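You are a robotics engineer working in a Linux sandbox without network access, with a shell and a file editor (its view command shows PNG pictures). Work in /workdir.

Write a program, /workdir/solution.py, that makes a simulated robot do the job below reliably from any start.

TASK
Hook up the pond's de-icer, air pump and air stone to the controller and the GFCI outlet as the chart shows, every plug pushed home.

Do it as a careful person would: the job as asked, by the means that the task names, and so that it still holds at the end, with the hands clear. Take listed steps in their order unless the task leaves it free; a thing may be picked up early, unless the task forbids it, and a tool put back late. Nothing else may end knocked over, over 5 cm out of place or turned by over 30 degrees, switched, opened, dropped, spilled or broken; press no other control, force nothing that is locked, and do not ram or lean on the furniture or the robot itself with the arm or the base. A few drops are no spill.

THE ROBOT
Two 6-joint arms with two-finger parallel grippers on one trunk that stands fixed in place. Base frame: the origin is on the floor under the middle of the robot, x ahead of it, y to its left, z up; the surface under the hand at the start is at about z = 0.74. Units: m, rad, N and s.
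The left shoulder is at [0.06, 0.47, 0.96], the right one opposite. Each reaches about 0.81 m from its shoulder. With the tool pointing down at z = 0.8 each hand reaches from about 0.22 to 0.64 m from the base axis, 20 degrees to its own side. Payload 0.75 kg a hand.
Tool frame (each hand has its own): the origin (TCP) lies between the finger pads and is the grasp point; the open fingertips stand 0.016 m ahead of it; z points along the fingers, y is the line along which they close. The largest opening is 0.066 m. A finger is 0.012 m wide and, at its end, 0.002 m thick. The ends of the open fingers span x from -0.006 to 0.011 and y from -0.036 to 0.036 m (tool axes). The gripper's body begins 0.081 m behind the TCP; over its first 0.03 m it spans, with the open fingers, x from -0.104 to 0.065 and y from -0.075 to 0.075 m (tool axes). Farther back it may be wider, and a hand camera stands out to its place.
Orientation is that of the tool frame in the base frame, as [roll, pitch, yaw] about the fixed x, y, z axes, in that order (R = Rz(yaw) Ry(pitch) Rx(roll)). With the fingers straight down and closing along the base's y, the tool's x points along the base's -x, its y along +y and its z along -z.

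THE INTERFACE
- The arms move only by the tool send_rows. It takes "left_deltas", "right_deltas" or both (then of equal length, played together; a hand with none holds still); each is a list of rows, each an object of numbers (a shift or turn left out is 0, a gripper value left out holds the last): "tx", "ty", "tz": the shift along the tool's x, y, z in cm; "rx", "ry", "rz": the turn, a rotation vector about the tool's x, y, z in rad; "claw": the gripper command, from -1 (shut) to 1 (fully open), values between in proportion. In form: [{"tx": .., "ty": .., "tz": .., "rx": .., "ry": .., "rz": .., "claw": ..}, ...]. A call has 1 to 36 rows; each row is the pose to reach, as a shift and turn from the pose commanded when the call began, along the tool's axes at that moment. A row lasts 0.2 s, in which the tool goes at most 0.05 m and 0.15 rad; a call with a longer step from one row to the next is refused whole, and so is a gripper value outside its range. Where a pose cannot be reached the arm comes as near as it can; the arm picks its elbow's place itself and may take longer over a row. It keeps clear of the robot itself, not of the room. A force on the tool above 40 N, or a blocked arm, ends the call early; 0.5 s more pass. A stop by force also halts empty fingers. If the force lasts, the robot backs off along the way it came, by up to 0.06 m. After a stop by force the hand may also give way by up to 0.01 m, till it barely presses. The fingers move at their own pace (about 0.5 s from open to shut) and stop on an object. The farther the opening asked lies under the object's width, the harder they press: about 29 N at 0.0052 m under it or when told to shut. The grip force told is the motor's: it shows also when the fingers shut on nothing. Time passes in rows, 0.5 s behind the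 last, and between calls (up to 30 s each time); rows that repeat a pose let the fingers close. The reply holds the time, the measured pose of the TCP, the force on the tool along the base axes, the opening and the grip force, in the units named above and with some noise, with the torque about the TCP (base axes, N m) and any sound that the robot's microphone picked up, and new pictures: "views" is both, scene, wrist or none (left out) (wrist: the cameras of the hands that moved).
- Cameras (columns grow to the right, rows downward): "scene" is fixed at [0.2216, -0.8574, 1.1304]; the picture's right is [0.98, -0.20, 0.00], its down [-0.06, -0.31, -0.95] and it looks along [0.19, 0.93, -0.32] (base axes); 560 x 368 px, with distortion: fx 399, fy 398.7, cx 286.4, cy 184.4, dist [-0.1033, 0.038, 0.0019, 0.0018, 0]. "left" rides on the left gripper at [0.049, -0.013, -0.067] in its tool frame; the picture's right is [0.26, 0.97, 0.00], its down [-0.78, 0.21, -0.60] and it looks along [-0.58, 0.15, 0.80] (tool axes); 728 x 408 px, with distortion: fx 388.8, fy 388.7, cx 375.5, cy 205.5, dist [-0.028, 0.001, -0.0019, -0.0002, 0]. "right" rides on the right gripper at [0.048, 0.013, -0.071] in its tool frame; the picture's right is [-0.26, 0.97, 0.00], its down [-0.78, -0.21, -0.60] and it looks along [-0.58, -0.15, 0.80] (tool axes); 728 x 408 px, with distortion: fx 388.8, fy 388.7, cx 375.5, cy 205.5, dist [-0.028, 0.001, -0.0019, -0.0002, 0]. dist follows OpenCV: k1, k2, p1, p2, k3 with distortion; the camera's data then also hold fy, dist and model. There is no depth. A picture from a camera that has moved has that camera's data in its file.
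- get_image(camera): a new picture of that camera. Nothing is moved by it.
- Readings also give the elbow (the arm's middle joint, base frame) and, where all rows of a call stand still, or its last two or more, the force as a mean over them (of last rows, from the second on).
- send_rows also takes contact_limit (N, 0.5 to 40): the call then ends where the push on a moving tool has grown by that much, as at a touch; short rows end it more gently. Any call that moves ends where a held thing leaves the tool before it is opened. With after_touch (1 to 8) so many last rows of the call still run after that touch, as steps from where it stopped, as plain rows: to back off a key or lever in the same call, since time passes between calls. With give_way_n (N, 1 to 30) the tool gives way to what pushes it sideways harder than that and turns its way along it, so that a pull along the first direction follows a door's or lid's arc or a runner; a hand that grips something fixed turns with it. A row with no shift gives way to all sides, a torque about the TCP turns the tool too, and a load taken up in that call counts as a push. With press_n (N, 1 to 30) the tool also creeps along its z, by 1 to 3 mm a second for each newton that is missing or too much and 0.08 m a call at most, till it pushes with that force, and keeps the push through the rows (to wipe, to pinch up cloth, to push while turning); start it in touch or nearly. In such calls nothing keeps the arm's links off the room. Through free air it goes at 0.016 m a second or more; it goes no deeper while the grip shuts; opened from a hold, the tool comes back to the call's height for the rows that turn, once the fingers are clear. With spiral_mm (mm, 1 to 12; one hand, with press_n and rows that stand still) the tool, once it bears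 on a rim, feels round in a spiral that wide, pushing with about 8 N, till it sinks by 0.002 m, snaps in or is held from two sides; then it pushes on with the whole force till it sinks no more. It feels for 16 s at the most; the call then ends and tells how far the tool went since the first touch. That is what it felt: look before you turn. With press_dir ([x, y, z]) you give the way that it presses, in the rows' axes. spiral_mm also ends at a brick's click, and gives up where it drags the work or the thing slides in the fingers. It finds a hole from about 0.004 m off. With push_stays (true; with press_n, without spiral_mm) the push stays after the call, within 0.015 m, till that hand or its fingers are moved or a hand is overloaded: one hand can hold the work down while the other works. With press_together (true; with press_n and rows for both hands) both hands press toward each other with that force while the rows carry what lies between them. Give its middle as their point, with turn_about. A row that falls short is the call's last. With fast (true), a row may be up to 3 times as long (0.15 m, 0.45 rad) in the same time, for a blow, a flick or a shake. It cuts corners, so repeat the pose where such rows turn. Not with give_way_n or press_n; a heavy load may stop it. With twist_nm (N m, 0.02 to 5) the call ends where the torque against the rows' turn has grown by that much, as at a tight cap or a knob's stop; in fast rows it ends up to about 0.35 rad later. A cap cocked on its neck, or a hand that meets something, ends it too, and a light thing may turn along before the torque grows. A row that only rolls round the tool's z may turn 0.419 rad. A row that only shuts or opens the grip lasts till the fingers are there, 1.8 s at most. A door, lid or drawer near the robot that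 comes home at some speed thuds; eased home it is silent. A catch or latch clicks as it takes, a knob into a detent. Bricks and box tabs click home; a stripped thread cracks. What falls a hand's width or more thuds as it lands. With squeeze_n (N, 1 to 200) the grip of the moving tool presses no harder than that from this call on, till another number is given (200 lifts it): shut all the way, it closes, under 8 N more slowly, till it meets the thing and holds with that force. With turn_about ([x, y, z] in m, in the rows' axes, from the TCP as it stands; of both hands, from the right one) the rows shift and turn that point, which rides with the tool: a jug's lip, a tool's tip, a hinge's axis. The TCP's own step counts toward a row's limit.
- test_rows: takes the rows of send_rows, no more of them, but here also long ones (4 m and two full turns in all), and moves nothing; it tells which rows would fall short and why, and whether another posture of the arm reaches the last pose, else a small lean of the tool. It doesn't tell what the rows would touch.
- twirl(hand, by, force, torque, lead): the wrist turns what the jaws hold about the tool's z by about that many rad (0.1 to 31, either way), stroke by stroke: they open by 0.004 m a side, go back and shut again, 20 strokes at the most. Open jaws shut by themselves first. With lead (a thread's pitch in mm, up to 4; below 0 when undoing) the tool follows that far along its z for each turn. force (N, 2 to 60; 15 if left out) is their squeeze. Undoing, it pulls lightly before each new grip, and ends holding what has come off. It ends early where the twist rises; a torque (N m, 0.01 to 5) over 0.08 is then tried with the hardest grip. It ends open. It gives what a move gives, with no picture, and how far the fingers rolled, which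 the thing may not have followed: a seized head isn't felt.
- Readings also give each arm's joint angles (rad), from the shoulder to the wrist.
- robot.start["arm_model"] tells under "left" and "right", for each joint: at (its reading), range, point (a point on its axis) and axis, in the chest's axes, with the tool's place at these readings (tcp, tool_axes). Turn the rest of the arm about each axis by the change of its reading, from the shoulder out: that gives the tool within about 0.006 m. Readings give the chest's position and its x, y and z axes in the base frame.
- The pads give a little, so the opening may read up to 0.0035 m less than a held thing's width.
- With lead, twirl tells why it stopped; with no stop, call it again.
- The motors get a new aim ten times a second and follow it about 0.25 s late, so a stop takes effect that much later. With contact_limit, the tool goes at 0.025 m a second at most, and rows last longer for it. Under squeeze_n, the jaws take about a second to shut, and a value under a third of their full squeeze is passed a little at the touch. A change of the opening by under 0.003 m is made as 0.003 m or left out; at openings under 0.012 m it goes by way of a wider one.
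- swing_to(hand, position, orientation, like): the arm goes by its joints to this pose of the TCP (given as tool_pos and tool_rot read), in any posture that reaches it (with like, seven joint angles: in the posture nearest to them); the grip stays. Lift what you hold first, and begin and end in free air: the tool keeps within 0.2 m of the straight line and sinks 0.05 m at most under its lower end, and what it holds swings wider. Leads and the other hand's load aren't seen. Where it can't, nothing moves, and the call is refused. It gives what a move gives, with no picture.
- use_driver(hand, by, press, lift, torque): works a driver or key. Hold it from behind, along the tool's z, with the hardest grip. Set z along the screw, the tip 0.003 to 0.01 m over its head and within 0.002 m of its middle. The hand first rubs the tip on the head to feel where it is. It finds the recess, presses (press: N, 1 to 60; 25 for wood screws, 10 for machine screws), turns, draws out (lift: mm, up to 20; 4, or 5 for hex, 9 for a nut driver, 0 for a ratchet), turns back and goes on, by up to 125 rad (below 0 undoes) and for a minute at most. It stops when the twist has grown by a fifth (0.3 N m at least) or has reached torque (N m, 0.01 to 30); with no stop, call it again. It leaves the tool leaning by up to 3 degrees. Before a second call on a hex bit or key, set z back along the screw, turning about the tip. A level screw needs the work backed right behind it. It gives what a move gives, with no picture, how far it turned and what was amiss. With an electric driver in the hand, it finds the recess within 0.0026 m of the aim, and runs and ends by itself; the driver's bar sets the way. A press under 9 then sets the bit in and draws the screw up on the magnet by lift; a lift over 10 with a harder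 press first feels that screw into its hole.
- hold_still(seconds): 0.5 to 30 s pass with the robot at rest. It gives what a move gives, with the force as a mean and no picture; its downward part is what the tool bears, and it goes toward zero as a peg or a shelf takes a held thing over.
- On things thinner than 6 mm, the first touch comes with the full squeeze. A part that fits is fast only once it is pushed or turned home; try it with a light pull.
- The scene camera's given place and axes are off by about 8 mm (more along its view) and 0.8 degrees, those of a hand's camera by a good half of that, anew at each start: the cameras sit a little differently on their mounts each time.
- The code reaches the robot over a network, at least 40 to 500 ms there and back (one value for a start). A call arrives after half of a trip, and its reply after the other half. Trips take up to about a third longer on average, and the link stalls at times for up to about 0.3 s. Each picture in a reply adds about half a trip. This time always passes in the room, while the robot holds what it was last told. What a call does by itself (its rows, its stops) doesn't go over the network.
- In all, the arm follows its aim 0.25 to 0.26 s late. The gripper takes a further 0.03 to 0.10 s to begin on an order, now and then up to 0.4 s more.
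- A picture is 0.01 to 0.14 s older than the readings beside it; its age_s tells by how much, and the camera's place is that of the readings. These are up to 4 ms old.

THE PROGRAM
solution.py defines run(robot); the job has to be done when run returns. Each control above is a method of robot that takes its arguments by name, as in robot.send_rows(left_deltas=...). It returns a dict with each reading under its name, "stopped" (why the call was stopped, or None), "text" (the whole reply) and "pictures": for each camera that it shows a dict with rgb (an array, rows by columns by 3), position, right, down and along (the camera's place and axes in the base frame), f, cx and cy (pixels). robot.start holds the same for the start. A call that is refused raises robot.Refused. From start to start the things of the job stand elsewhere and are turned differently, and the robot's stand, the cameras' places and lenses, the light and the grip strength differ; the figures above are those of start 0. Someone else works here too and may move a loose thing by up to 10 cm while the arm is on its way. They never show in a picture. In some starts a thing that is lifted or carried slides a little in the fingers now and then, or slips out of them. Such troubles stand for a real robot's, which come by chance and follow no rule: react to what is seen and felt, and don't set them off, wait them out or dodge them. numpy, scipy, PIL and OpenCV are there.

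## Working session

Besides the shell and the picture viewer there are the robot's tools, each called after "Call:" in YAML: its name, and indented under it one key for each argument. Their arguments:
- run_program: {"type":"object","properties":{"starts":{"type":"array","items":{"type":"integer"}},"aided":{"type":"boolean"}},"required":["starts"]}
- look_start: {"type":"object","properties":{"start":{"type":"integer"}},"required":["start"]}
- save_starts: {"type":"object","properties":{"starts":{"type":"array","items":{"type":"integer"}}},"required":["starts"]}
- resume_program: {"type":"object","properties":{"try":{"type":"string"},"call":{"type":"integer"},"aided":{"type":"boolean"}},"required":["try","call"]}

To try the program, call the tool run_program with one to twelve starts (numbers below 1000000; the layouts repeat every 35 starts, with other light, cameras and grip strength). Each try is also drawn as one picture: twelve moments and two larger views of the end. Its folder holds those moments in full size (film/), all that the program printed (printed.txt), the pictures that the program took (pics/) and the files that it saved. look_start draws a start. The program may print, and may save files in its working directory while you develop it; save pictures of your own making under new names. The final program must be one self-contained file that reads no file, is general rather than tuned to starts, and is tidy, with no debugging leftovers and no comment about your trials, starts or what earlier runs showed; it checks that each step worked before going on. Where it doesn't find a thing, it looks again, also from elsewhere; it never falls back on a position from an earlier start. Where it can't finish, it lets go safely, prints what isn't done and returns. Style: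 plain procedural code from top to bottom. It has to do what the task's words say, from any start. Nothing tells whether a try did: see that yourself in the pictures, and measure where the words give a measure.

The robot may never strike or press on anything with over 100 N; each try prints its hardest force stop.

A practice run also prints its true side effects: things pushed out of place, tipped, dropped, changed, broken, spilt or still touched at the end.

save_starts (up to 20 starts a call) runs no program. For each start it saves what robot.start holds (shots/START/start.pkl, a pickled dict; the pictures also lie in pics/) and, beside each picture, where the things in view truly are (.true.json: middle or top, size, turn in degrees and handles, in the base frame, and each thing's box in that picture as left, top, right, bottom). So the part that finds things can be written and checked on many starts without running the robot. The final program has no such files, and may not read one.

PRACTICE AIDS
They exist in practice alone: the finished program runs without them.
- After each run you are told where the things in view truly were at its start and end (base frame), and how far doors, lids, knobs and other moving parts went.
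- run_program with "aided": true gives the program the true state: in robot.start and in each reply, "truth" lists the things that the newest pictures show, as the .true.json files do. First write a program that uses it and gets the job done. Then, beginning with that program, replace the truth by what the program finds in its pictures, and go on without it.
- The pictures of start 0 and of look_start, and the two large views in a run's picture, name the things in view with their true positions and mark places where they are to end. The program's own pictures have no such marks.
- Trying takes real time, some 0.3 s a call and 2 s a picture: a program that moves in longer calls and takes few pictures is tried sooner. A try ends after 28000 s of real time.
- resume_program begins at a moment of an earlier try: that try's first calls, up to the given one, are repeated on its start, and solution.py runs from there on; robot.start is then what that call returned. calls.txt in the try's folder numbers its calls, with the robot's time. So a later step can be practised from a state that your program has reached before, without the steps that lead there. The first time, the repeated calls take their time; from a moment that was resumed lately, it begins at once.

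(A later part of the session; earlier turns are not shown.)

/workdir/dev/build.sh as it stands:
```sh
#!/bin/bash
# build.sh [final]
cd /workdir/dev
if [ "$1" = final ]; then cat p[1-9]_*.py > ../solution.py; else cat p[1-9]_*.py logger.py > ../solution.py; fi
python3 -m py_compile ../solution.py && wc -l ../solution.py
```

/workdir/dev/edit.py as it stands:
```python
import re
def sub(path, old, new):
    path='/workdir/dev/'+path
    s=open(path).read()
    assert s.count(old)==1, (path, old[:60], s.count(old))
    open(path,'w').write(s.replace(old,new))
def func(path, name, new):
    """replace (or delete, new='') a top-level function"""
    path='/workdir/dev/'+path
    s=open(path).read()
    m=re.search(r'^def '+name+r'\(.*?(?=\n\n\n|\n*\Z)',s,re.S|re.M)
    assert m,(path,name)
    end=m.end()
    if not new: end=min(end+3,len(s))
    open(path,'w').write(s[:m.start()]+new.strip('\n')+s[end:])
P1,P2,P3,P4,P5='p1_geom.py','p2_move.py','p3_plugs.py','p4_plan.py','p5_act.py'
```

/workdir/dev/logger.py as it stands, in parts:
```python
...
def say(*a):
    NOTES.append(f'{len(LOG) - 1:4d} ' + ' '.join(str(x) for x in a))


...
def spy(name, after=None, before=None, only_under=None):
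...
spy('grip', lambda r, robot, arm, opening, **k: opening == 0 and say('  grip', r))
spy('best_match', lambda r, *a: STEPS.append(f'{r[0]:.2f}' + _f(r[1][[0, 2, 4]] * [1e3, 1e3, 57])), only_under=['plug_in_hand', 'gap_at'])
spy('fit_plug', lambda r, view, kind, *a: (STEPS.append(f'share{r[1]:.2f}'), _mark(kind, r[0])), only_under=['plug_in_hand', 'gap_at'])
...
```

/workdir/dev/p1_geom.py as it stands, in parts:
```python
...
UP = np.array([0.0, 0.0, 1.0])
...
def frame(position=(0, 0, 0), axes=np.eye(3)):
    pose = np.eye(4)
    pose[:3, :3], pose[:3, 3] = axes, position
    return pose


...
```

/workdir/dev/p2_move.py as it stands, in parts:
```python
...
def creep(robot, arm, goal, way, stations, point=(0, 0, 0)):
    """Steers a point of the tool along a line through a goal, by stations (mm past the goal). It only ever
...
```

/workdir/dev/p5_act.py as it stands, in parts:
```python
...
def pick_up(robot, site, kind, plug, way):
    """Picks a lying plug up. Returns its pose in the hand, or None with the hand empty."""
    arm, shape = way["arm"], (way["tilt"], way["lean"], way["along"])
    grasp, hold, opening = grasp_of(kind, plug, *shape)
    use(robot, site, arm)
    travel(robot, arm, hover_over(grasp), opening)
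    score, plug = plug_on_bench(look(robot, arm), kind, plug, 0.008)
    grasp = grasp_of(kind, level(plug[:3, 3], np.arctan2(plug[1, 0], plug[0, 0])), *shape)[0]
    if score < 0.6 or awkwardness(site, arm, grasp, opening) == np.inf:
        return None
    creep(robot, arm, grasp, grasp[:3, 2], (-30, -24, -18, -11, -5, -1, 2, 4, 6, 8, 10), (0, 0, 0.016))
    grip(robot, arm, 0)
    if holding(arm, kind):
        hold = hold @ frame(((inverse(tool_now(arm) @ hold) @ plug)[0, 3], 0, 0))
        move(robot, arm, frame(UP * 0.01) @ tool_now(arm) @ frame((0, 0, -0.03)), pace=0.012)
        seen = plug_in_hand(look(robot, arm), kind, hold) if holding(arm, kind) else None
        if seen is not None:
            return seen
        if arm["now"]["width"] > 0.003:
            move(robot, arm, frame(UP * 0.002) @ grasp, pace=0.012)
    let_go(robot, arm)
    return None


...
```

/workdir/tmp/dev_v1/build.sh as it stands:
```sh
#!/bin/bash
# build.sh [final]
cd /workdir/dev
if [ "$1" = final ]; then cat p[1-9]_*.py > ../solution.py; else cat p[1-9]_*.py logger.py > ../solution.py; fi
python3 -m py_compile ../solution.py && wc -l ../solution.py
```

Call:
run_program:
  starts: [0,1,2]
  aided: true

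```text
start 0: the program ran to its end; ended at 148 s after 87 calls; force stops 0; side effects: none; picture: runs/011_start0/film.png
truly, at the start (base frame, m): red lead middle [0.404, 0.309, 0.744]; red plug middle [0.418, 0.525, 0.749], turned 0.0 degrees; red plug middle [0.416, 0.093, 0.749], turned 180.0 degrees; black lead middle [0.466, 0.3, 0.744]; black plug middle [0.478, 0.487, 0.752], turned -3.0 degrees; black plug middle [0.461, 0.117, 0.749], turned 177.0 degrees; blue hose middle [0.263, -0.134, 0.743]; blue plug middle [0.234, 0.035, 0.747], turned 13.0 degrees; blue plug middle [0.314, -0.299, 0.747], turned -167.0 degrees; yellow lead middle [0.48, -0.218, 0.743]; yellow plug middle [0.475, -0.054, 0.746], turned 3.0 degrees; yellow plug middle [0.491, -0.383, 0.746], turned -177.0 degrees
truly, at the end (base frame, m): red lead middle [0.404, 0.309, 0.744]; red plug middle [0.418, 0.525, 0.749], turned 0.0 degrees; red plug middle [0.416, 0.093, 0.749], turned 180.0 degrees; black lead middle [0.466, 0.3, 0.744]; black plug middle [0.478, 0.487, 0.752], turned -3.0 degrees; black plug middle [0.461, 0.117, 0.749], turned 177.0 degrees; blue hose middle [0.263, -0.134, 0.743]; blue plug middle [0.234, 0.035, 0.747], turned 13.0 degrees; blue plug middle [0.314, -0.299, 0.747], turned -167.0 degrees; yellow lead middle [0.391, -0.098, 0.753]; yellow plug middle [0.486, -0.006, 0.778], turned -87.0 degrees; yellow plug middle [0.401, -0.25, 0.747], turned -160.0 degrees; chart middle [0.77, 0.02, 0.873], turned -90.0 degrees
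ne 1144, in inspect
    gap = gap_at(view, KINDS[socket], seat)
  File "solution.py", line 1282, in g
    try: r = f(*a, **k)
             ~^^^^^^^^^
  File "solution.py", line 786, in gap_at
    score, change = best_match(view, kind, seat, shifts=grid((-0.014, 0.002, 0.001), (-0.001, 0.001, 0.001), 0))
                    ~~~~~~~~~~^^^^^^^^^^^^^^^^^^^^^^^^^^^^^^^^^^^^^^^^^^^^^^^^^^^^^^^^^^^^^^^^^^^^^^^^^^^^^^^^^^
  File "solution.py", line 1284, in g
    if after and on: after(r, *a, **k)
                     ~~~~~^^^^^^^^^^^^
TypeError: <lambda>() got an unexpected keyword argument 'shifts'

start 1: the program ran to its end; ended at 138 s after 86 calls; force stops 0; side effects: none; picture: runs/011_start1/film.png
truly, at the start (base frame, m): red lead middle [0.368, 0.183, 0.745]; red plug middle [0.378, 0.402, 0.749], turned -6.0 degrees; red plug middle [0.33, -0.027, 0.749], turned 174.0 degrees; black lead middle [0.383, 0.248, 0.744]; black plug middle [0.444, 0.425, 0.752], turned -18.0 degrees; black plug middle [0.331, 0.072, 0.749], turned 162.0 degrees; blue hose middle [0.249, -0.124, 0.743]; blue plug middle [0.209, 0.043, 0.747], turned 17.0 degrees; blue plug middle [0.31, -0.284, 0.747], turned -163.0 degrees; yellow lead middle [0.448, -0.095, 0.743]; yellow plug middle [0.435, 0.069, 0.746], turned 5.0 degrees; yellow plug middle [0.466, -0.259, 0.746], turned -175.0 degrees
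truly, at the end (base frame, m): red lead middle [0.368, 0.183, 0.745]; red plug middle [0.378, 0.402, 0.749], turned -6.0 degrees; red plug middle [0.33, -0.027, 0.749], turned 174.0 degrees; black lead middle [0.383, 0.248, 0.744]; black plug middle [0.444, 0.425, 0.752], turned -18.0 degrees; black plug middle [0.331, 0.072, 0.749], turned 162.0 degrees; blue hose middle [0.249, -0.124, 0.743]; blue plug middle [0.209, 0.043, 0.747], turned 17.0 degrees; blue plug middle [0.31, -0.284, 0.747], turned -163.0 degrees; yellow lead middle [0.402, -0.102, 0.753]; yellow plug middle [0.485, -0.007, 0.778], turned -85.0 degrees; chart middle [0.744, -0.057, 0.873], turned -86.0 degrees
ne 1144, in inspect
    gap = gap_at(view, KINDS[socket], seat)
  File "solution.py", line 1282, in g
    try: r = f(*a, **k)
             ~^^^^^^^^^
  File "solution.py", line 786, in gap_at
    score, change = best_match(view, kind, seat, shifts=grid((-0.014, 0.002, 0.001), (-0.001, 0.001, 0.001), 0))
                    ~~~~~~~~~~^^^^^^^^^^^^^^^^^^^^^^^^^^^^^^^^^^^^^^^^^^^^^^^^^^^^^^^^^^^^^^^^^^^^^^^^^^^^^^^^^^
  File "solution.py", line 1284, in g
    if after and on: after(r, *a, **k)
                     ~~~~~^^^^^^^^^^^^
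TypeError: <lambda>() got an unexpected keyword argument 'shifts'

start 2: the program ran to its end; ended at 147 s after 100 calls; force stops 0; side effects: none; picture: runs/011_start2/film.png
truly, at the start (base frame, m): red lead middle [0.386, 0.259, 0.744]; red plug middle [0.415, 0.473, 0.749], turned -5.0 degrees; red plug middle [0.381, 0.043, 0.749], turned 175.0 degrees; black lead middle [0.522, 0.344, 0.744]; black plug middle [0.534, 0.53, 0.752], turned -2.0 degrees; black plug middle [0.519, 0.16, 0.749], turned 178.0 degrees; blue hose middle [0.321, -0.086, 0.743]; blue plug middle [0.324, 0.086, 0.747], turned 3.0 degrees; blue plug middle [0.342, -0.256, 0.747], turned -177.0 degrees; yellow lead middle [0.515, -0.088, 0.743]; yellow plug middle [0.515, 0.077, 0.746], turned 1.0 degrees; yellow plug middle [0.522, -0.253, 0.746], turned -179.0 degrees
truly, at the end (base frame, m): red lead middle [0.386, 0.259, 0.744]; red plug middle [0.415, 0.473, 0.749], turned -5.0 degrees; red plug middle [0.381, 0.043, 0.749], turned 175.0 degrees; black lead middle [0.446, 0.264, 0.752]; black plug middle [0.482, 0.434, 0.752], turned -27.0 degrees; black plug middle [0.536, 0.15, 0.777], turned -91.0 degrees; blue hose middle [0.321, -0.086, 0.743]; blue plug middle [0.324, 0.086, 0.747], turned 3.0 degrees; blue plug middle [0.342, -0.256, 0.747], turned -177.0 degrees; yellow lead middle [0.515, -0.088, 0.743]; yellow plug middle [0.515, 0.077, 0.746], turned 1.0 degrees; yellow plug middle [0.522, -0.253, 0.746], turned -179.0 degrees; chart middle [0.795, 0.139, 0.873], turned -85.0 degrees
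ne 1144, in inspect
    gap = gap_at(view, KINDS[socket], seat)
  File "solution.py", line 1282, in g
    try: r = f(*a, **k)
             ~^^^^^^^^^
  File "solution.py", line 786, in gap_at
    score, change = best_match(view, kind, seat, shifts=grid((-0.014, 0.002, 0.001), (-0.001, 0.001, 0.001), 0))
                    ~~~~~~~~~~^^^^^^^^^^^^^^^^^^^^^^^^^^^^^^^^^^^^^^^^^^^^^^^^^^^^^^^^^^^^^^^^^^^^^^^^^^^^^^^^^^
  File "solution.py", line 1284, in g
    if after and on: after(r, *a, **k)
                     ~~~~~^^^^^^^^^^^^
TypeError: <lambda>() got an unexpected keyword argument 'shifts'
```

```bash
cd /workdir && ls -la --time-style=full-iso runs/011_start*/notes.txt runs/011_start*/cal.pkl | cut -c30- && python3 - <<'EOF'
import sys; sys.path.insert(0,'/workdir/dev')
from edit import *
sub('logger.py','''        if after and on: after(r, *a, **k)
''','''        try:
            if after and on: after(r, *a, **k)
        except Exception as e: say('SPY', name, repr(e))
''')
sub('logger.py',"spy('best_match', lambda r, *a: ","spy('best_match', lambda r, *a, **k: ")
EOF
dev/build.sh; for s in 0 1 2; do grep -v "^  \+File\|^    \+[a-z~_^]" runs/011_start$s/notes.txt | cut -c1-260; done
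```

```text
50 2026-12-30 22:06:23.038871680 +0000 runs/011_start0/cal.pkl
42 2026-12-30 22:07:46.749484198 +0000 runs/011_start0/notes.txt
50 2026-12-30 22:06:16.703977700 +0000 runs/011_start1/cal.pkl
37 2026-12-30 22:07:39.422549900 +0000 runs/011_start1/notes.txt
50 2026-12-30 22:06:15.954286403 +0000 runs/011_start2/cal.pkl
58 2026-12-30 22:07:57.316244094 +0000 runs/011_start2/notes.txt
1353 ../solution.py
  44 cal [512.4  50.9 738.7] h0 p0.0 [19, 21] [(array([-1. ,  0. , -0. ,  2. , -1.4,  0.8]), array([ 50. , -13.2, -83.1])), (array([ 0.2,  0.4, -0.3, -0.5, -2.2, -0.1]), array([ 45.4,  13.2, -63.8]))]
  44   loose HEATER [423.6  94.5 747.6] h-90 p0.0
  44   loose de-icer [422.9 525.  747.9] h90 p-0.1
  44   loose POWER [468.5 118.3 747.8] h-92 p0.0
  44   loose GFCI [483.1 483.5 750.9] h88 p0.0
  44   loose PUMP [483.  -52.8 744.9] h93 p0.0
  44   loose 12 V [ 499.1 -382.   744.7] h-87 p0.0
  44   loose AIR [242.6  32.6 745.8] h104 p0.0
  44   loose stone [ 321.4 -297.5  746.8] h-76 p-0.0
  44 == PUMP t=70.0
  46   sees right ['1.00 [482.1 -53.9 745.2] h93 p-0.0', '1.00 [482.1 -53.9 745.2] h93 p-0.0']
  46   direct 7.4 right tilt20 lean-20 along-3 c2.3
  48   hover 1.00 [483.3 -50.2 743.4] h93 p-0.1 moved [ 1.2  3.6 -1.8]
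  55   creep (-24.0,1.0,-2.0) (-16.5,0.2,-0.3) (-10.7,-0.2,0.1) (-4.9,-0.5,-0.2) (-2.7,-2.5,1.7) (-2.3,-3.1,1.9)
  56   grip 0.0117
  58   in hand [ 4.2 -0.  14.9] tilt20.2 yaw-0.3 0.94(-2.0,0.0,-2.3) 0.94(-3.0,-1.0,-10.3) share0.72
  61   in hand [ 4.2 -0.1 15.2] tilt19.3 yaw0.2 1.00(-2.0,0.0,0.0) 1.00(-3.0,1.0,-0.0) share0.88
  61   aim [ 0. -0.]
  73   creep (-1.0,0.4,-0.8) (-0.4,0.6,-0.3) (2.0,0.1,-0.5) (2.9,0.2,-0.7) (3.6,0.1,-0.7) (3.8,0.1,-0.8)
  77   drive 2:-6.1 4:-6.0 6:-4.1 6:-4.0 end (-4.0,0.3,-0.9) F (-15.9,-9.7,3.0) 
  81   drive 8:-4.0 10:-3.9 12:-3.6 14:-3.4 end (-3.4,0.6,-1.2) F (-13.7,0.5,-1.0) 
  87 Traceback (most recent call last):
TypeError: <lambda>() got an unexpected keyword argument 'shifts'

  87 cpu 17
  44 cal [509.4  53.  736.9] h0 p0.0 [20, 19] [(array([ 1.4,  0.5, -0.1, -4.3, -1.7,  0.5]), array([ 54.3, -11.9, -79.2])), (array([-1.3, -0.1,  0.2,  4.6, -1.9,  1.1]), array([ 53.3,  12.7, -69.7]))]
  44   loose HEATER [334.5 -22.3 745.6] h-96 p-0.1
  44   loose de-icer [382.3 405.4 745.2] h83 p-0.1
  44   loose POWER [335.1  76.3 746.1] h-107 p0.0
  44   loose GFCI [446.3 424.2 749.1] h73 p0.0
  44   loose PUMP [439.8  72.6 743.1] h95 p-0.0
  44   loose 12 V [ 471.2 -256.6  743.2] h-85 p0.0
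  44   loose AIR [214.3  45.2 744.6] h107 p-0.0
  44   loose stone [ 314.6 -280.3  744.7] h-73 p-0.0
  44 == PUMP t=64.4
  46   sees left ['1.00 [438.9  72.3 743.6] h95 p-0.0', '1.00 [438.9  72.3 743.6] h95 p-0.0']
  46   direct 6.7 right tilt25 lean-15 along-3 c1.6
  49   hover 1.00 [439.4  74.8 742. ] h96 p-0.4 moved [ 0.5  2.5 -1.5]
  56   creep (-23.1,0.4,-1.1) (-17.6,0.4,-1.8) (-10.7,-0.6,0.2) (-4.0,-0.7,-0.5) (-2.4,-2.0,0.6) (-2.1,-2.3,1.1)
  57   grip 0.0117
  59   in hand [ 2.6 -0.2 15. ] tilt24.9 yaw-0.5 0.93(-2.0,0.0,-2.3) 0.94(-3.0,-1.0,-6.8) share0.80
  62   in hand [ 2.3 -0.2 15.6] tilt23.7 yaw0.2 1.00(-1.0,0.0,-2.3) 1.00(1.0,-0.0,-6.8) share0.90
  62   aim [ 0.3 -0.6]
  74   creep (-2.0,0.4,0.2) (-0.4,0.3,-0.4) (1.6,0.6,0.1) (2.5,0.6,-0.1) (3.4,0.6,-0.1) (3.7,0.7,-0.3)
  77   drive 2:-6.2 4:-5.9 6:-5.9 end (-5.9,0.9,-0.1) F (-8.2,-2.6,1.4) 
  81   drive 8:-5.1 10:-4.6 12:-4.5 14:-4.1 end (-4.1,1.1,-0.1) F (-19.0,-5.2,0.5) 
  86 Traceback (most recent call last):
TypeError: <lambda>() got an unexpected keyword argument 'shifts'

  86 cpu 17
  44 cal [552.5 151.6 742.5] h0 p0.0 [28, 13] [(array([-0.5, -0.1, -0.3,  0.8,  2. , -1.4]), array([ 43.5,  -9.7, -72.9])), (array([ 0.9, -0.1, -0.2, -1.6, -0.1, -0.5]), array([ 41.5,  12.2, -63.1]))]
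  44   loose HEATER [379.4  44.3 750.9] h-94 p-0.0
  44   loose de-icer [410.8 474.  751. ] h86 p0.0
  44   loose POWER [515.9 162.2 751.6] h-92 p0.0
  44   loose GFCI [529.1 527.4 754.5] h88 p0.0
  44   loose PUMP [512.9  78.2 748.6] h92 p0.0
  44   loose 12 V [ 521.3 -251.4  748.4] h-88 p0.0
  44   loose AIR [322.2  85.1 750. ] h93 p-0.0
  44   loose stone [ 341.  -254.6  749.6] h-87 p0.0
  44 == POWER t=62.2
  46   sees left ['0.99 [516.2 162.7 751.7] h-92 p-0.0', '0.99 [516.2 162.7 751.6] h-92 p-0.0']
  46   direct 7.9 left tilt20 lean20 along-3 c4.6
  48   hover 0.97 [515.6 161.9 751.1] h-92 p-0.3 moved [-0.6 -0.8 -0.5]
  55   creep (-23.4,0.4,-1.8) (-18.0,0.3,-1.6) (-10.1,0.1,-0.8) (-5.4,0.2,-0.4) (-3.0,1.2,-0.2) (-2.2,3.2,0.6)
  56   grip 0.0211
  58   in hand [ 3.  -0.1 10.4] tilt21.8 yaw0.5 0.76(-2.0,0.0,2.3) 0.83(-1.0,-2.0,17.1) share0.95
  61   in hand [ 2.9 -0.1 10.7] tilt21.6 yaw0.4 1.00(-1.0,0.0,2.3) 1.00(2.0,-4.0,-10.3) share0.94
  61   aim [-0.  -0.1]
  71   creep (-5.2,0.9,-0.1) (-3.7,0.2,0.2) (-2.2,-0.1,0.0) (-0.3,-0.9,0.2) (-0.2,-0.8,0.0) (-0.2,-1.0,-0.4)
  74   drive 2:-12.3 4:-12.1 6:-12.2 end (-12.2,-0.7,-0.5) F (-11.2,3.0,7.2) 
  77   in hand [ 2.9 -0.1 10.4] tilt18.8 yaw0.8 1.00(-1.0,0.0,-2.3) 1.00(3.0,-3.0,-10.3) share1.00
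  77   aim [-0.5 -0.1]
  87   creep (-6.0,-1.2,0.3) (-3.8,-0.9,0.4) (-3.5,-0.7,0.3) (-1.1,0.2,-0.5) (-0.3,-0.2,-0.5) (-0.2,-0.2,-0.7)
  90   drive 2:-12.1 4:-11.3 6:-10.4 end (-10.4,0.8,-0.4) F (-8.1,1.6,0.7) 
  95   drive 8:-10.1 10:-8.4 10:-8.3 12:-7.5 14:-7.1 end (-7.1,1.2,0.0) F (-20.5,4.1,-1.1) 
 100 Traceback (most recent call last):
TypeError: <lambda>() got an unexpected keyword argument 'shifts'

 100 cpu 18
```

```bash
cd /workdir && python3 - <<'EOF'
import sys; sys.path.insert(0,'/workdir/dev')
from edit import *
sub(P5,'creep(robot, arm, grasp, grasp[:3, 2], (-30, -24, -18, -11, -5, -1, 2, 4, 6, 8, 10), (0, 0, 0.016))',
 'creep(robot, arm, frame(UP * 0.002) @ grasp, grasp[:3, 2], (-30, -23, -16, -10, -5, -1, 2, 4, 6, 8, 10, 12), (0, 0, 0.016))')
EOF
dev/build.sh
```

```text
1353 ../solution.py
```

Call:
run_program:
  starts: [0,1,2,3,4,5]
  aided: true

```text
start 0: the program ran to its end; ended at 1000 s after 641 calls; force stops 0; side effects: none; picture: runs/012_start0/film.png
truly, at the start (base frame, m): red lead middle [0.404, 0.309, 0.744]; red plug middle [0.418, 0.525, 0.749], turned 0.0 degrees; red plug middle [0.416, 0.093, 0.749], turned 180.0 degrees; black lead middle [0.466, 0.3, 0.744]; black plug middle [0.478, 0.487, 0.752], turned -3.0 degrees; black plug middle [0.461, 0.117, 0.749], turned 177.0 degrees; blue hose middle [0.263, -0.134, 0.743]; blue plug middle [0.234, 0.035, 0.747], turned 13.0 degrees; blue plug middle [0.314, -0.299, 0.747], turned -167.0 degrees; yellow lead middle [0.48, -0.218, 0.743]; yellow plug middle [0.475, -0.054, 0.746], turned 3.0 degrees; yellow plug middle [0.491, -0.383, 0.746], turned -177.0 degrees
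truly, at the end (base frame, m): red lead middle [0.423, 0.227, 0.751]; red plug middle [0.531, 0.388, 0.749], turned -42.0 degrees; red plug middle [0.491, 0.105, 0.778], turned -91.0 degrees; black lead middle [0.397, 0.13, 0.76]; black plug middle [0.495, 0.205, 0.778], turned -90.0 degrees; black plug middle [0.49, 0.05, 0.778], turned -91.0 degrees; blue hose middle [0.403, -0.181, 0.755]; blue plug middle [0.491, -0.15, 0.774], turned -91.0 degrees; blue plug middle [0.491, -0.264, 0.766], turned -92.0 degrees; yellow lead middle [0.405, -0.075, 0.759]; yellow plug middle [0.485, -0.005, 0.776], turned -87.0 degrees; yellow plug middle [0.489, -0.1, 0.774], turned -90.0 degrees
not home: ['de-icer', 'HEATER', 'PUMP', 'stone']

start 1: the program ran to its end; ended at 1219 s after 871 calls; force stops 0; side effects: none; picture: runs/012_start1/film.png
truly, at the start (base frame, m): red lead middle [0.368, 0.183, 0.745]; red plug middle [0.378, 0.402, 0.749], turned -6.0 degrees; red plug middle [0.33, -0.027, 0.749], turned 174.0 degrees; black lead middle [0.383, 0.248, 0.744]; black plug middle [0.444, 0.425, 0.752], turned -18.0 degrees; black plug middle [0.331, 0.072, 0.749], turned 162.0 degrees; blue hose middle [0.249, -0.124, 0.743]; blue plug middle [0.209, 0.043, 0.747], turned 17.0 degrees; blue plug middle [0.31, -0.284, 0.747], turned -163.0 degrees; yellow lead middle [0.448, -0.095, 0.743]; yellow plug middle [0.435, 0.069, 0.746], turned 5.0 degrees; yellow plug middle [0.466, -0.259, 0.746], turned -175.0 degrees
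truly, at the end (base frame, m): red lead middle [0.419, 0.241, 0.758]; red plug middle [0.491, 0.355, 0.79], turned 91.0 degrees; red plug middle [0.49, 0.106, 0.777], turned -92.0 degrees; black lead middle [0.43, 0.145, 0.759]; black plug middle [0.495, 0.205, 0.778], turned -90.0 degrees; black plug middle [0.491, 0.05, 0.778], turned -90.0 degrees; blue hose middle [0.402, -0.184, 0.756]; blue plug middle [0.491, -0.15, 0.774], turned -91.0 degrees; blue plug middle [0.491, -0.265, 0.766], turned -90.0 degrees; yellow lead middle [0.406, -0.078, 0.759]; yellow plug middle [0.485, -0.006, 0.777], turned -86.0 degrees; yellow plug middle [0.49, -0.1, 0.774], turned -89.0 degrees
not home: ['HEATER', 'PUMP', 'AIR']

start 2: the program ran to its end; ended at 806 s after 581 calls; force stops 0; side effects: none; picture: runs/012_start2/film.png
truly, at the start (base frame, m): red lead middle [0.386, 0.259, 0.744]; red plug middle [0.415, 0.473, 0.749], turned -5.0 degrees; red plug middle [0.381, 0.043, 0.749], turned 175.0 degrees; black lead middle [0.522, 0.344, 0.744]; black plug middle [0.534, 0.53, 0.752], turned -2.0 degrees; black plug middle [0.519, 0.16, 0.749], turned 178.0 degrees; blue hose middle [0.321, -0.086, 0.743]; blue plug middle [0.324, 0.086, 0.747], turned 3.0 degrees; blue plug middle [0.342, -0.256, 0.747], turned -177.0 degrees; yellow lead middle [0.515, -0.088, 0.743]; yellow plug middle [0.515, 0.077, 0.746], turned 1.0 degrees; yellow plug middle [0.522, -0.253, 0.746], turned -179.0 degrees
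truly, at the end (base frame, m): red lead middle [0.44, 0.33, 0.763]; red plug middle [0.541, 0.455, 0.79], turned -90.0 degrees; red plug middle [0.541, 0.205, 0.778], turned -90.0 degrees; black lead middle [0.448, 0.228, 0.759]; black plug middle [0.545, 0.305, 0.778], turned -90.0 degrees; black plug middle [0.541, 0.15, 0.778], turned -90.0 degrees; blue hose middle [0.499, -0.126, 0.774]; blue plug middle [0.541, -0.05, 0.774], turned -90.0 degrees; blue plug middle [0.541, -0.165, 0.766], turned -91.0 degrees; yellow lead middle [0.458, 0.014, 0.766]; yellow plug middle [0.539, 0.095, 0.778], turned -90.0 degrees; yellow plug middle [0.532, -0.033, 0.755], turned -54.0 degrees
not home: ['12 V']

start 3: the program ran to its end; ended at 865 s after 621 calls; force stops 1, the hardest at 40 N; side effects: none; picture: runs/012_start3/film.png
truly, at the start (base frame, m): red lead middle [0.291, 0.198, 0.744]; red plug middle [0.278, 0.414, 0.749], turned 7.0 degrees; red plug middle [0.328, -0.015, 0.749], turned -173.0 degrees; black lead middle [0.427, 0.326, 0.744]; black plug middle [0.43, 0.513, 0.752], turned 0.0 degrees; black plug middle [0.433, 0.142, 0.749], turned -180.0 degrees; blue hose middle [0.361, -0.093, 0.743]; blue plug middle [0.335, 0.077, 0.747], turned 13.0 degrees; blue plug middle [0.409, -0.258, 0.747], turned -168.0 degrees; yellow lead middle [0.435, -0.189, 0.743]; yellow plug middle [0.44, -0.024, 0.746], turned -1.0 degrees; yellow plug middle [0.436, -0.354, 0.746], turned 179.0 degrees; chart middle [0.726, -0.021, 0.873], turned -90.0 degrees
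truly, at the end (base frame, m): red lead middle [0.39, 0.23, 0.762]; red plug middle [0.491, 0.355, 0.79], turned -90.0 degrees; red plug middle [0.491, 0.105, 0.778], turned -90.0 degrees; black lead middle [0.398, 0.129, 0.759]; black plug middle [0.495, 0.205, 0.778], turned -90.0 degrees; black plug middle [0.491, 0.05, 0.778], turned -91.0 degrees; blue hose middle [0.402, -0.185, 0.757]; blue plug middle [0.491, -0.15, 0.774], turned -91.0 degrees; blue plug middle [0.491, -0.265, 0.766], turned -91.0 degrees; yellow lead middle [0.409, -0.078, 0.76]; yellow plug middle [0.489, -0.006, 0.778], turned -88.0 degrees; yellow plug middle [0.49, -0.1, 0.774], turned -89.0 degrees
not home: ['HEATER', 'PUMP']

start 4: the program ran to its end; ended at 956 s after 771 calls; force stops 4, the hardest at 42 N; side effects: none; picture: runs/012_start4/film.png
truly, at the start (base frame, m): red lead middle [0.296, 0.05, 0.744]; red plug middle [0.344, 0.261, 0.749], turned -9.0 degrees; red plug middle [0.274, -0.165, 0.749], turned 171.0 degrees; black lead middle [0.469, 0.23, 0.744]; black plug middle [0.522, 0.409, 0.752], turned -15.0 degrees; black plug middle [0.424, 0.052, 0.749], turned 165.0 degrees; blue hose middle [0.333, -0.201, 0.743]; blue plug middle [0.313, -0.03, 0.747], turned 10.0 degrees; blue plug middle [0.375, -0.367, 0.747], turned -170.0 degrees; yellow lead middle [0.439, -0.283, 0.743]; yellow plug middle [0.472, -0.122, 0.746], turned -11.0 degrees; yellow plug middle [0.412, -0.446, 0.746], turned 169.0 degrees
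truly, at the end (base frame, m): red lead middle [0.389, 0.129, 0.763]; red plug middle [0.491, 0.254, 0.791], turned -88.0 degrees; red plug middle [0.489, 0.005, 0.777], turned -89.0 degrees; black lead middle [0.399, 0.034, 0.758]; black plug middle [0.495, 0.105, 0.778], turned -90.0 degrees; black plug middle [0.491, -0.05, 0.778], turned -90.0 degrees; blue hose middle [0.402, -0.284, 0.756]; blue plug middle [0.491, -0.25, 0.774], turned -91.0 degrees; blue plug middle [0.491, -0.365, 0.765], turned -90.0 degrees; yellow lead middle [0.408, -0.176, 0.76]; yellow plug middle [0.49, -0.105, 0.778], turned -89.0 degrees; yellow plug middle [0.49, -0.2, 0.774], turned -89.0 degrees
not home: ['de-icer', 'HEATER', 'PUMP', 'stone']

start 5: the program ran to its end; ended at 741 s after 612 calls; force stops 0; side effects: none; picture: runs/012_start5/film.png
truly, at the start (base frame, m): red lead middle [0.338, 0.187, 0.744]; red plug middle [0.284, 0.396, 0.749], turned 18.0 degrees; red plug middle [0.415, -0.015, 0.749], turned -162.0 degrees; black lead middle [0.473, 0.29, 0.744]; black plug middle [0.527, 0.469, 0.752], turned -16.0 degrees; black plug middle [0.428, 0.112, 0.749], turned 164.0 degrees; blue hose middle [0.424, -0.331, 0.743]; blue plug middle [0.387, -0.163, 0.747], turned 16.0 degrees; blue plug middle [0.484, -0.492, 0.747], turned -164.0 degrees; yellow lead middle [0.467, -0.214, 0.743]; yellow plug middle [0.464, -0.05, 0.746], turned 2.0 degrees; yellow plug middle [0.476, -0.379, 0.746], turned -178.0 degrees
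truly, at the end (base frame, m): red lead middle [0.387, 0.181, 0.763]; red plug middle [0.491, 0.304, 0.79], turned -88.0 degrees; red plug middle [0.486, 0.056, 0.778], turned -91.0 degrees; black lead middle [0.397, 0.08, 0.759]; black plug middle [0.495, 0.155, 0.778], turned -90.0 degrees; black plug middle [0.491, 0.001, 0.778], turned -92.0 degrees; blue hose middle [0.395, -0.257, 0.757]; blue plug middle [0.491, -0.315, 0.766], turned -90.0 degrees; yellow lead middle [0.399, -0.102, 0.761]; yellow plug middle [0.485, -0.055, 0.777], turned -90.0 degrees
not home: ['HEATER', 'PUMP']
```

```bash
cd /workdir; ls runs | tail -20; wc dev/*.py
```

```text
002_start1
003_start0
004_start0
004_start12
005_start0
006_start0
007_start0
008_start0
009_start0
010_start0
011_start0
011_start1
011_start2
012_start0
012_start1
012_start2
012_start3
012_start4
012_start5
    13     47    768 dev/a6.py
    16     49    794 dev/boxes.py
    27    225   1637 dev/e1.py
    25    140   1262 dev/e2.py
    72    587   4569 dev/e3.py
    45    367   2755 dev/e4.py
     9     47    404 dev/e5.py
    39    223   1726 dev/e6.py
    16     38    624 dev/edit.py
    48    141   3121 dev/errfit.py
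    86    566   3746 dev/explib.py
    70    215   4187 dev/fingerfit.py
    70    219   4253 dev/fingerfit2.py
    26    125   1628 dev/fric.py
    30    140   1882 dev/fric2.py
    18     57   1132 dev/grip.py
    33     88   2328 dev/inhand.py
    28     89   1175 dev/lib.py
   130    737   5967 dev/logger.py
    20     67   1072 dev/marks.py
   393   2293  17794 dev/old_p1.py
   120    752   5418 dev/old_p2.py
   428   2598  19709 dev/p1_geom.py
   188   1157   8648 dev/p2_move.py
   172   1292   9492 dev/p3_plugs.py
   129    999   7206 dev/p4_plan.py
   306   1893  14294 dev/p5_act.py
    28     77   2111 dev/pins.py
     7     52    683 dev/r159.py
    47    136   2582 dev/rect.py
    88    293   4837 dev/sfm.py
    21     82   1445 dev/shape.py
    43    133   2916 dev/shapefit.py
    26     69   1241 dev/stiff.py
    14     32    706 dev/stiff2.py
    19     46    795 dev/t_black.py
    26    112   1659 dev/t_cal.py
    11     29    493 dev/t_find.py
    10     36    913 dev/t_plan.py
    11     35    746 dev/t_smoke.py
    26     95   1401 dev/trace.py
    19     82   1089 dev/trace2.py
    20     80   1120 dev/view.py
  2973  16540 152328 total
```

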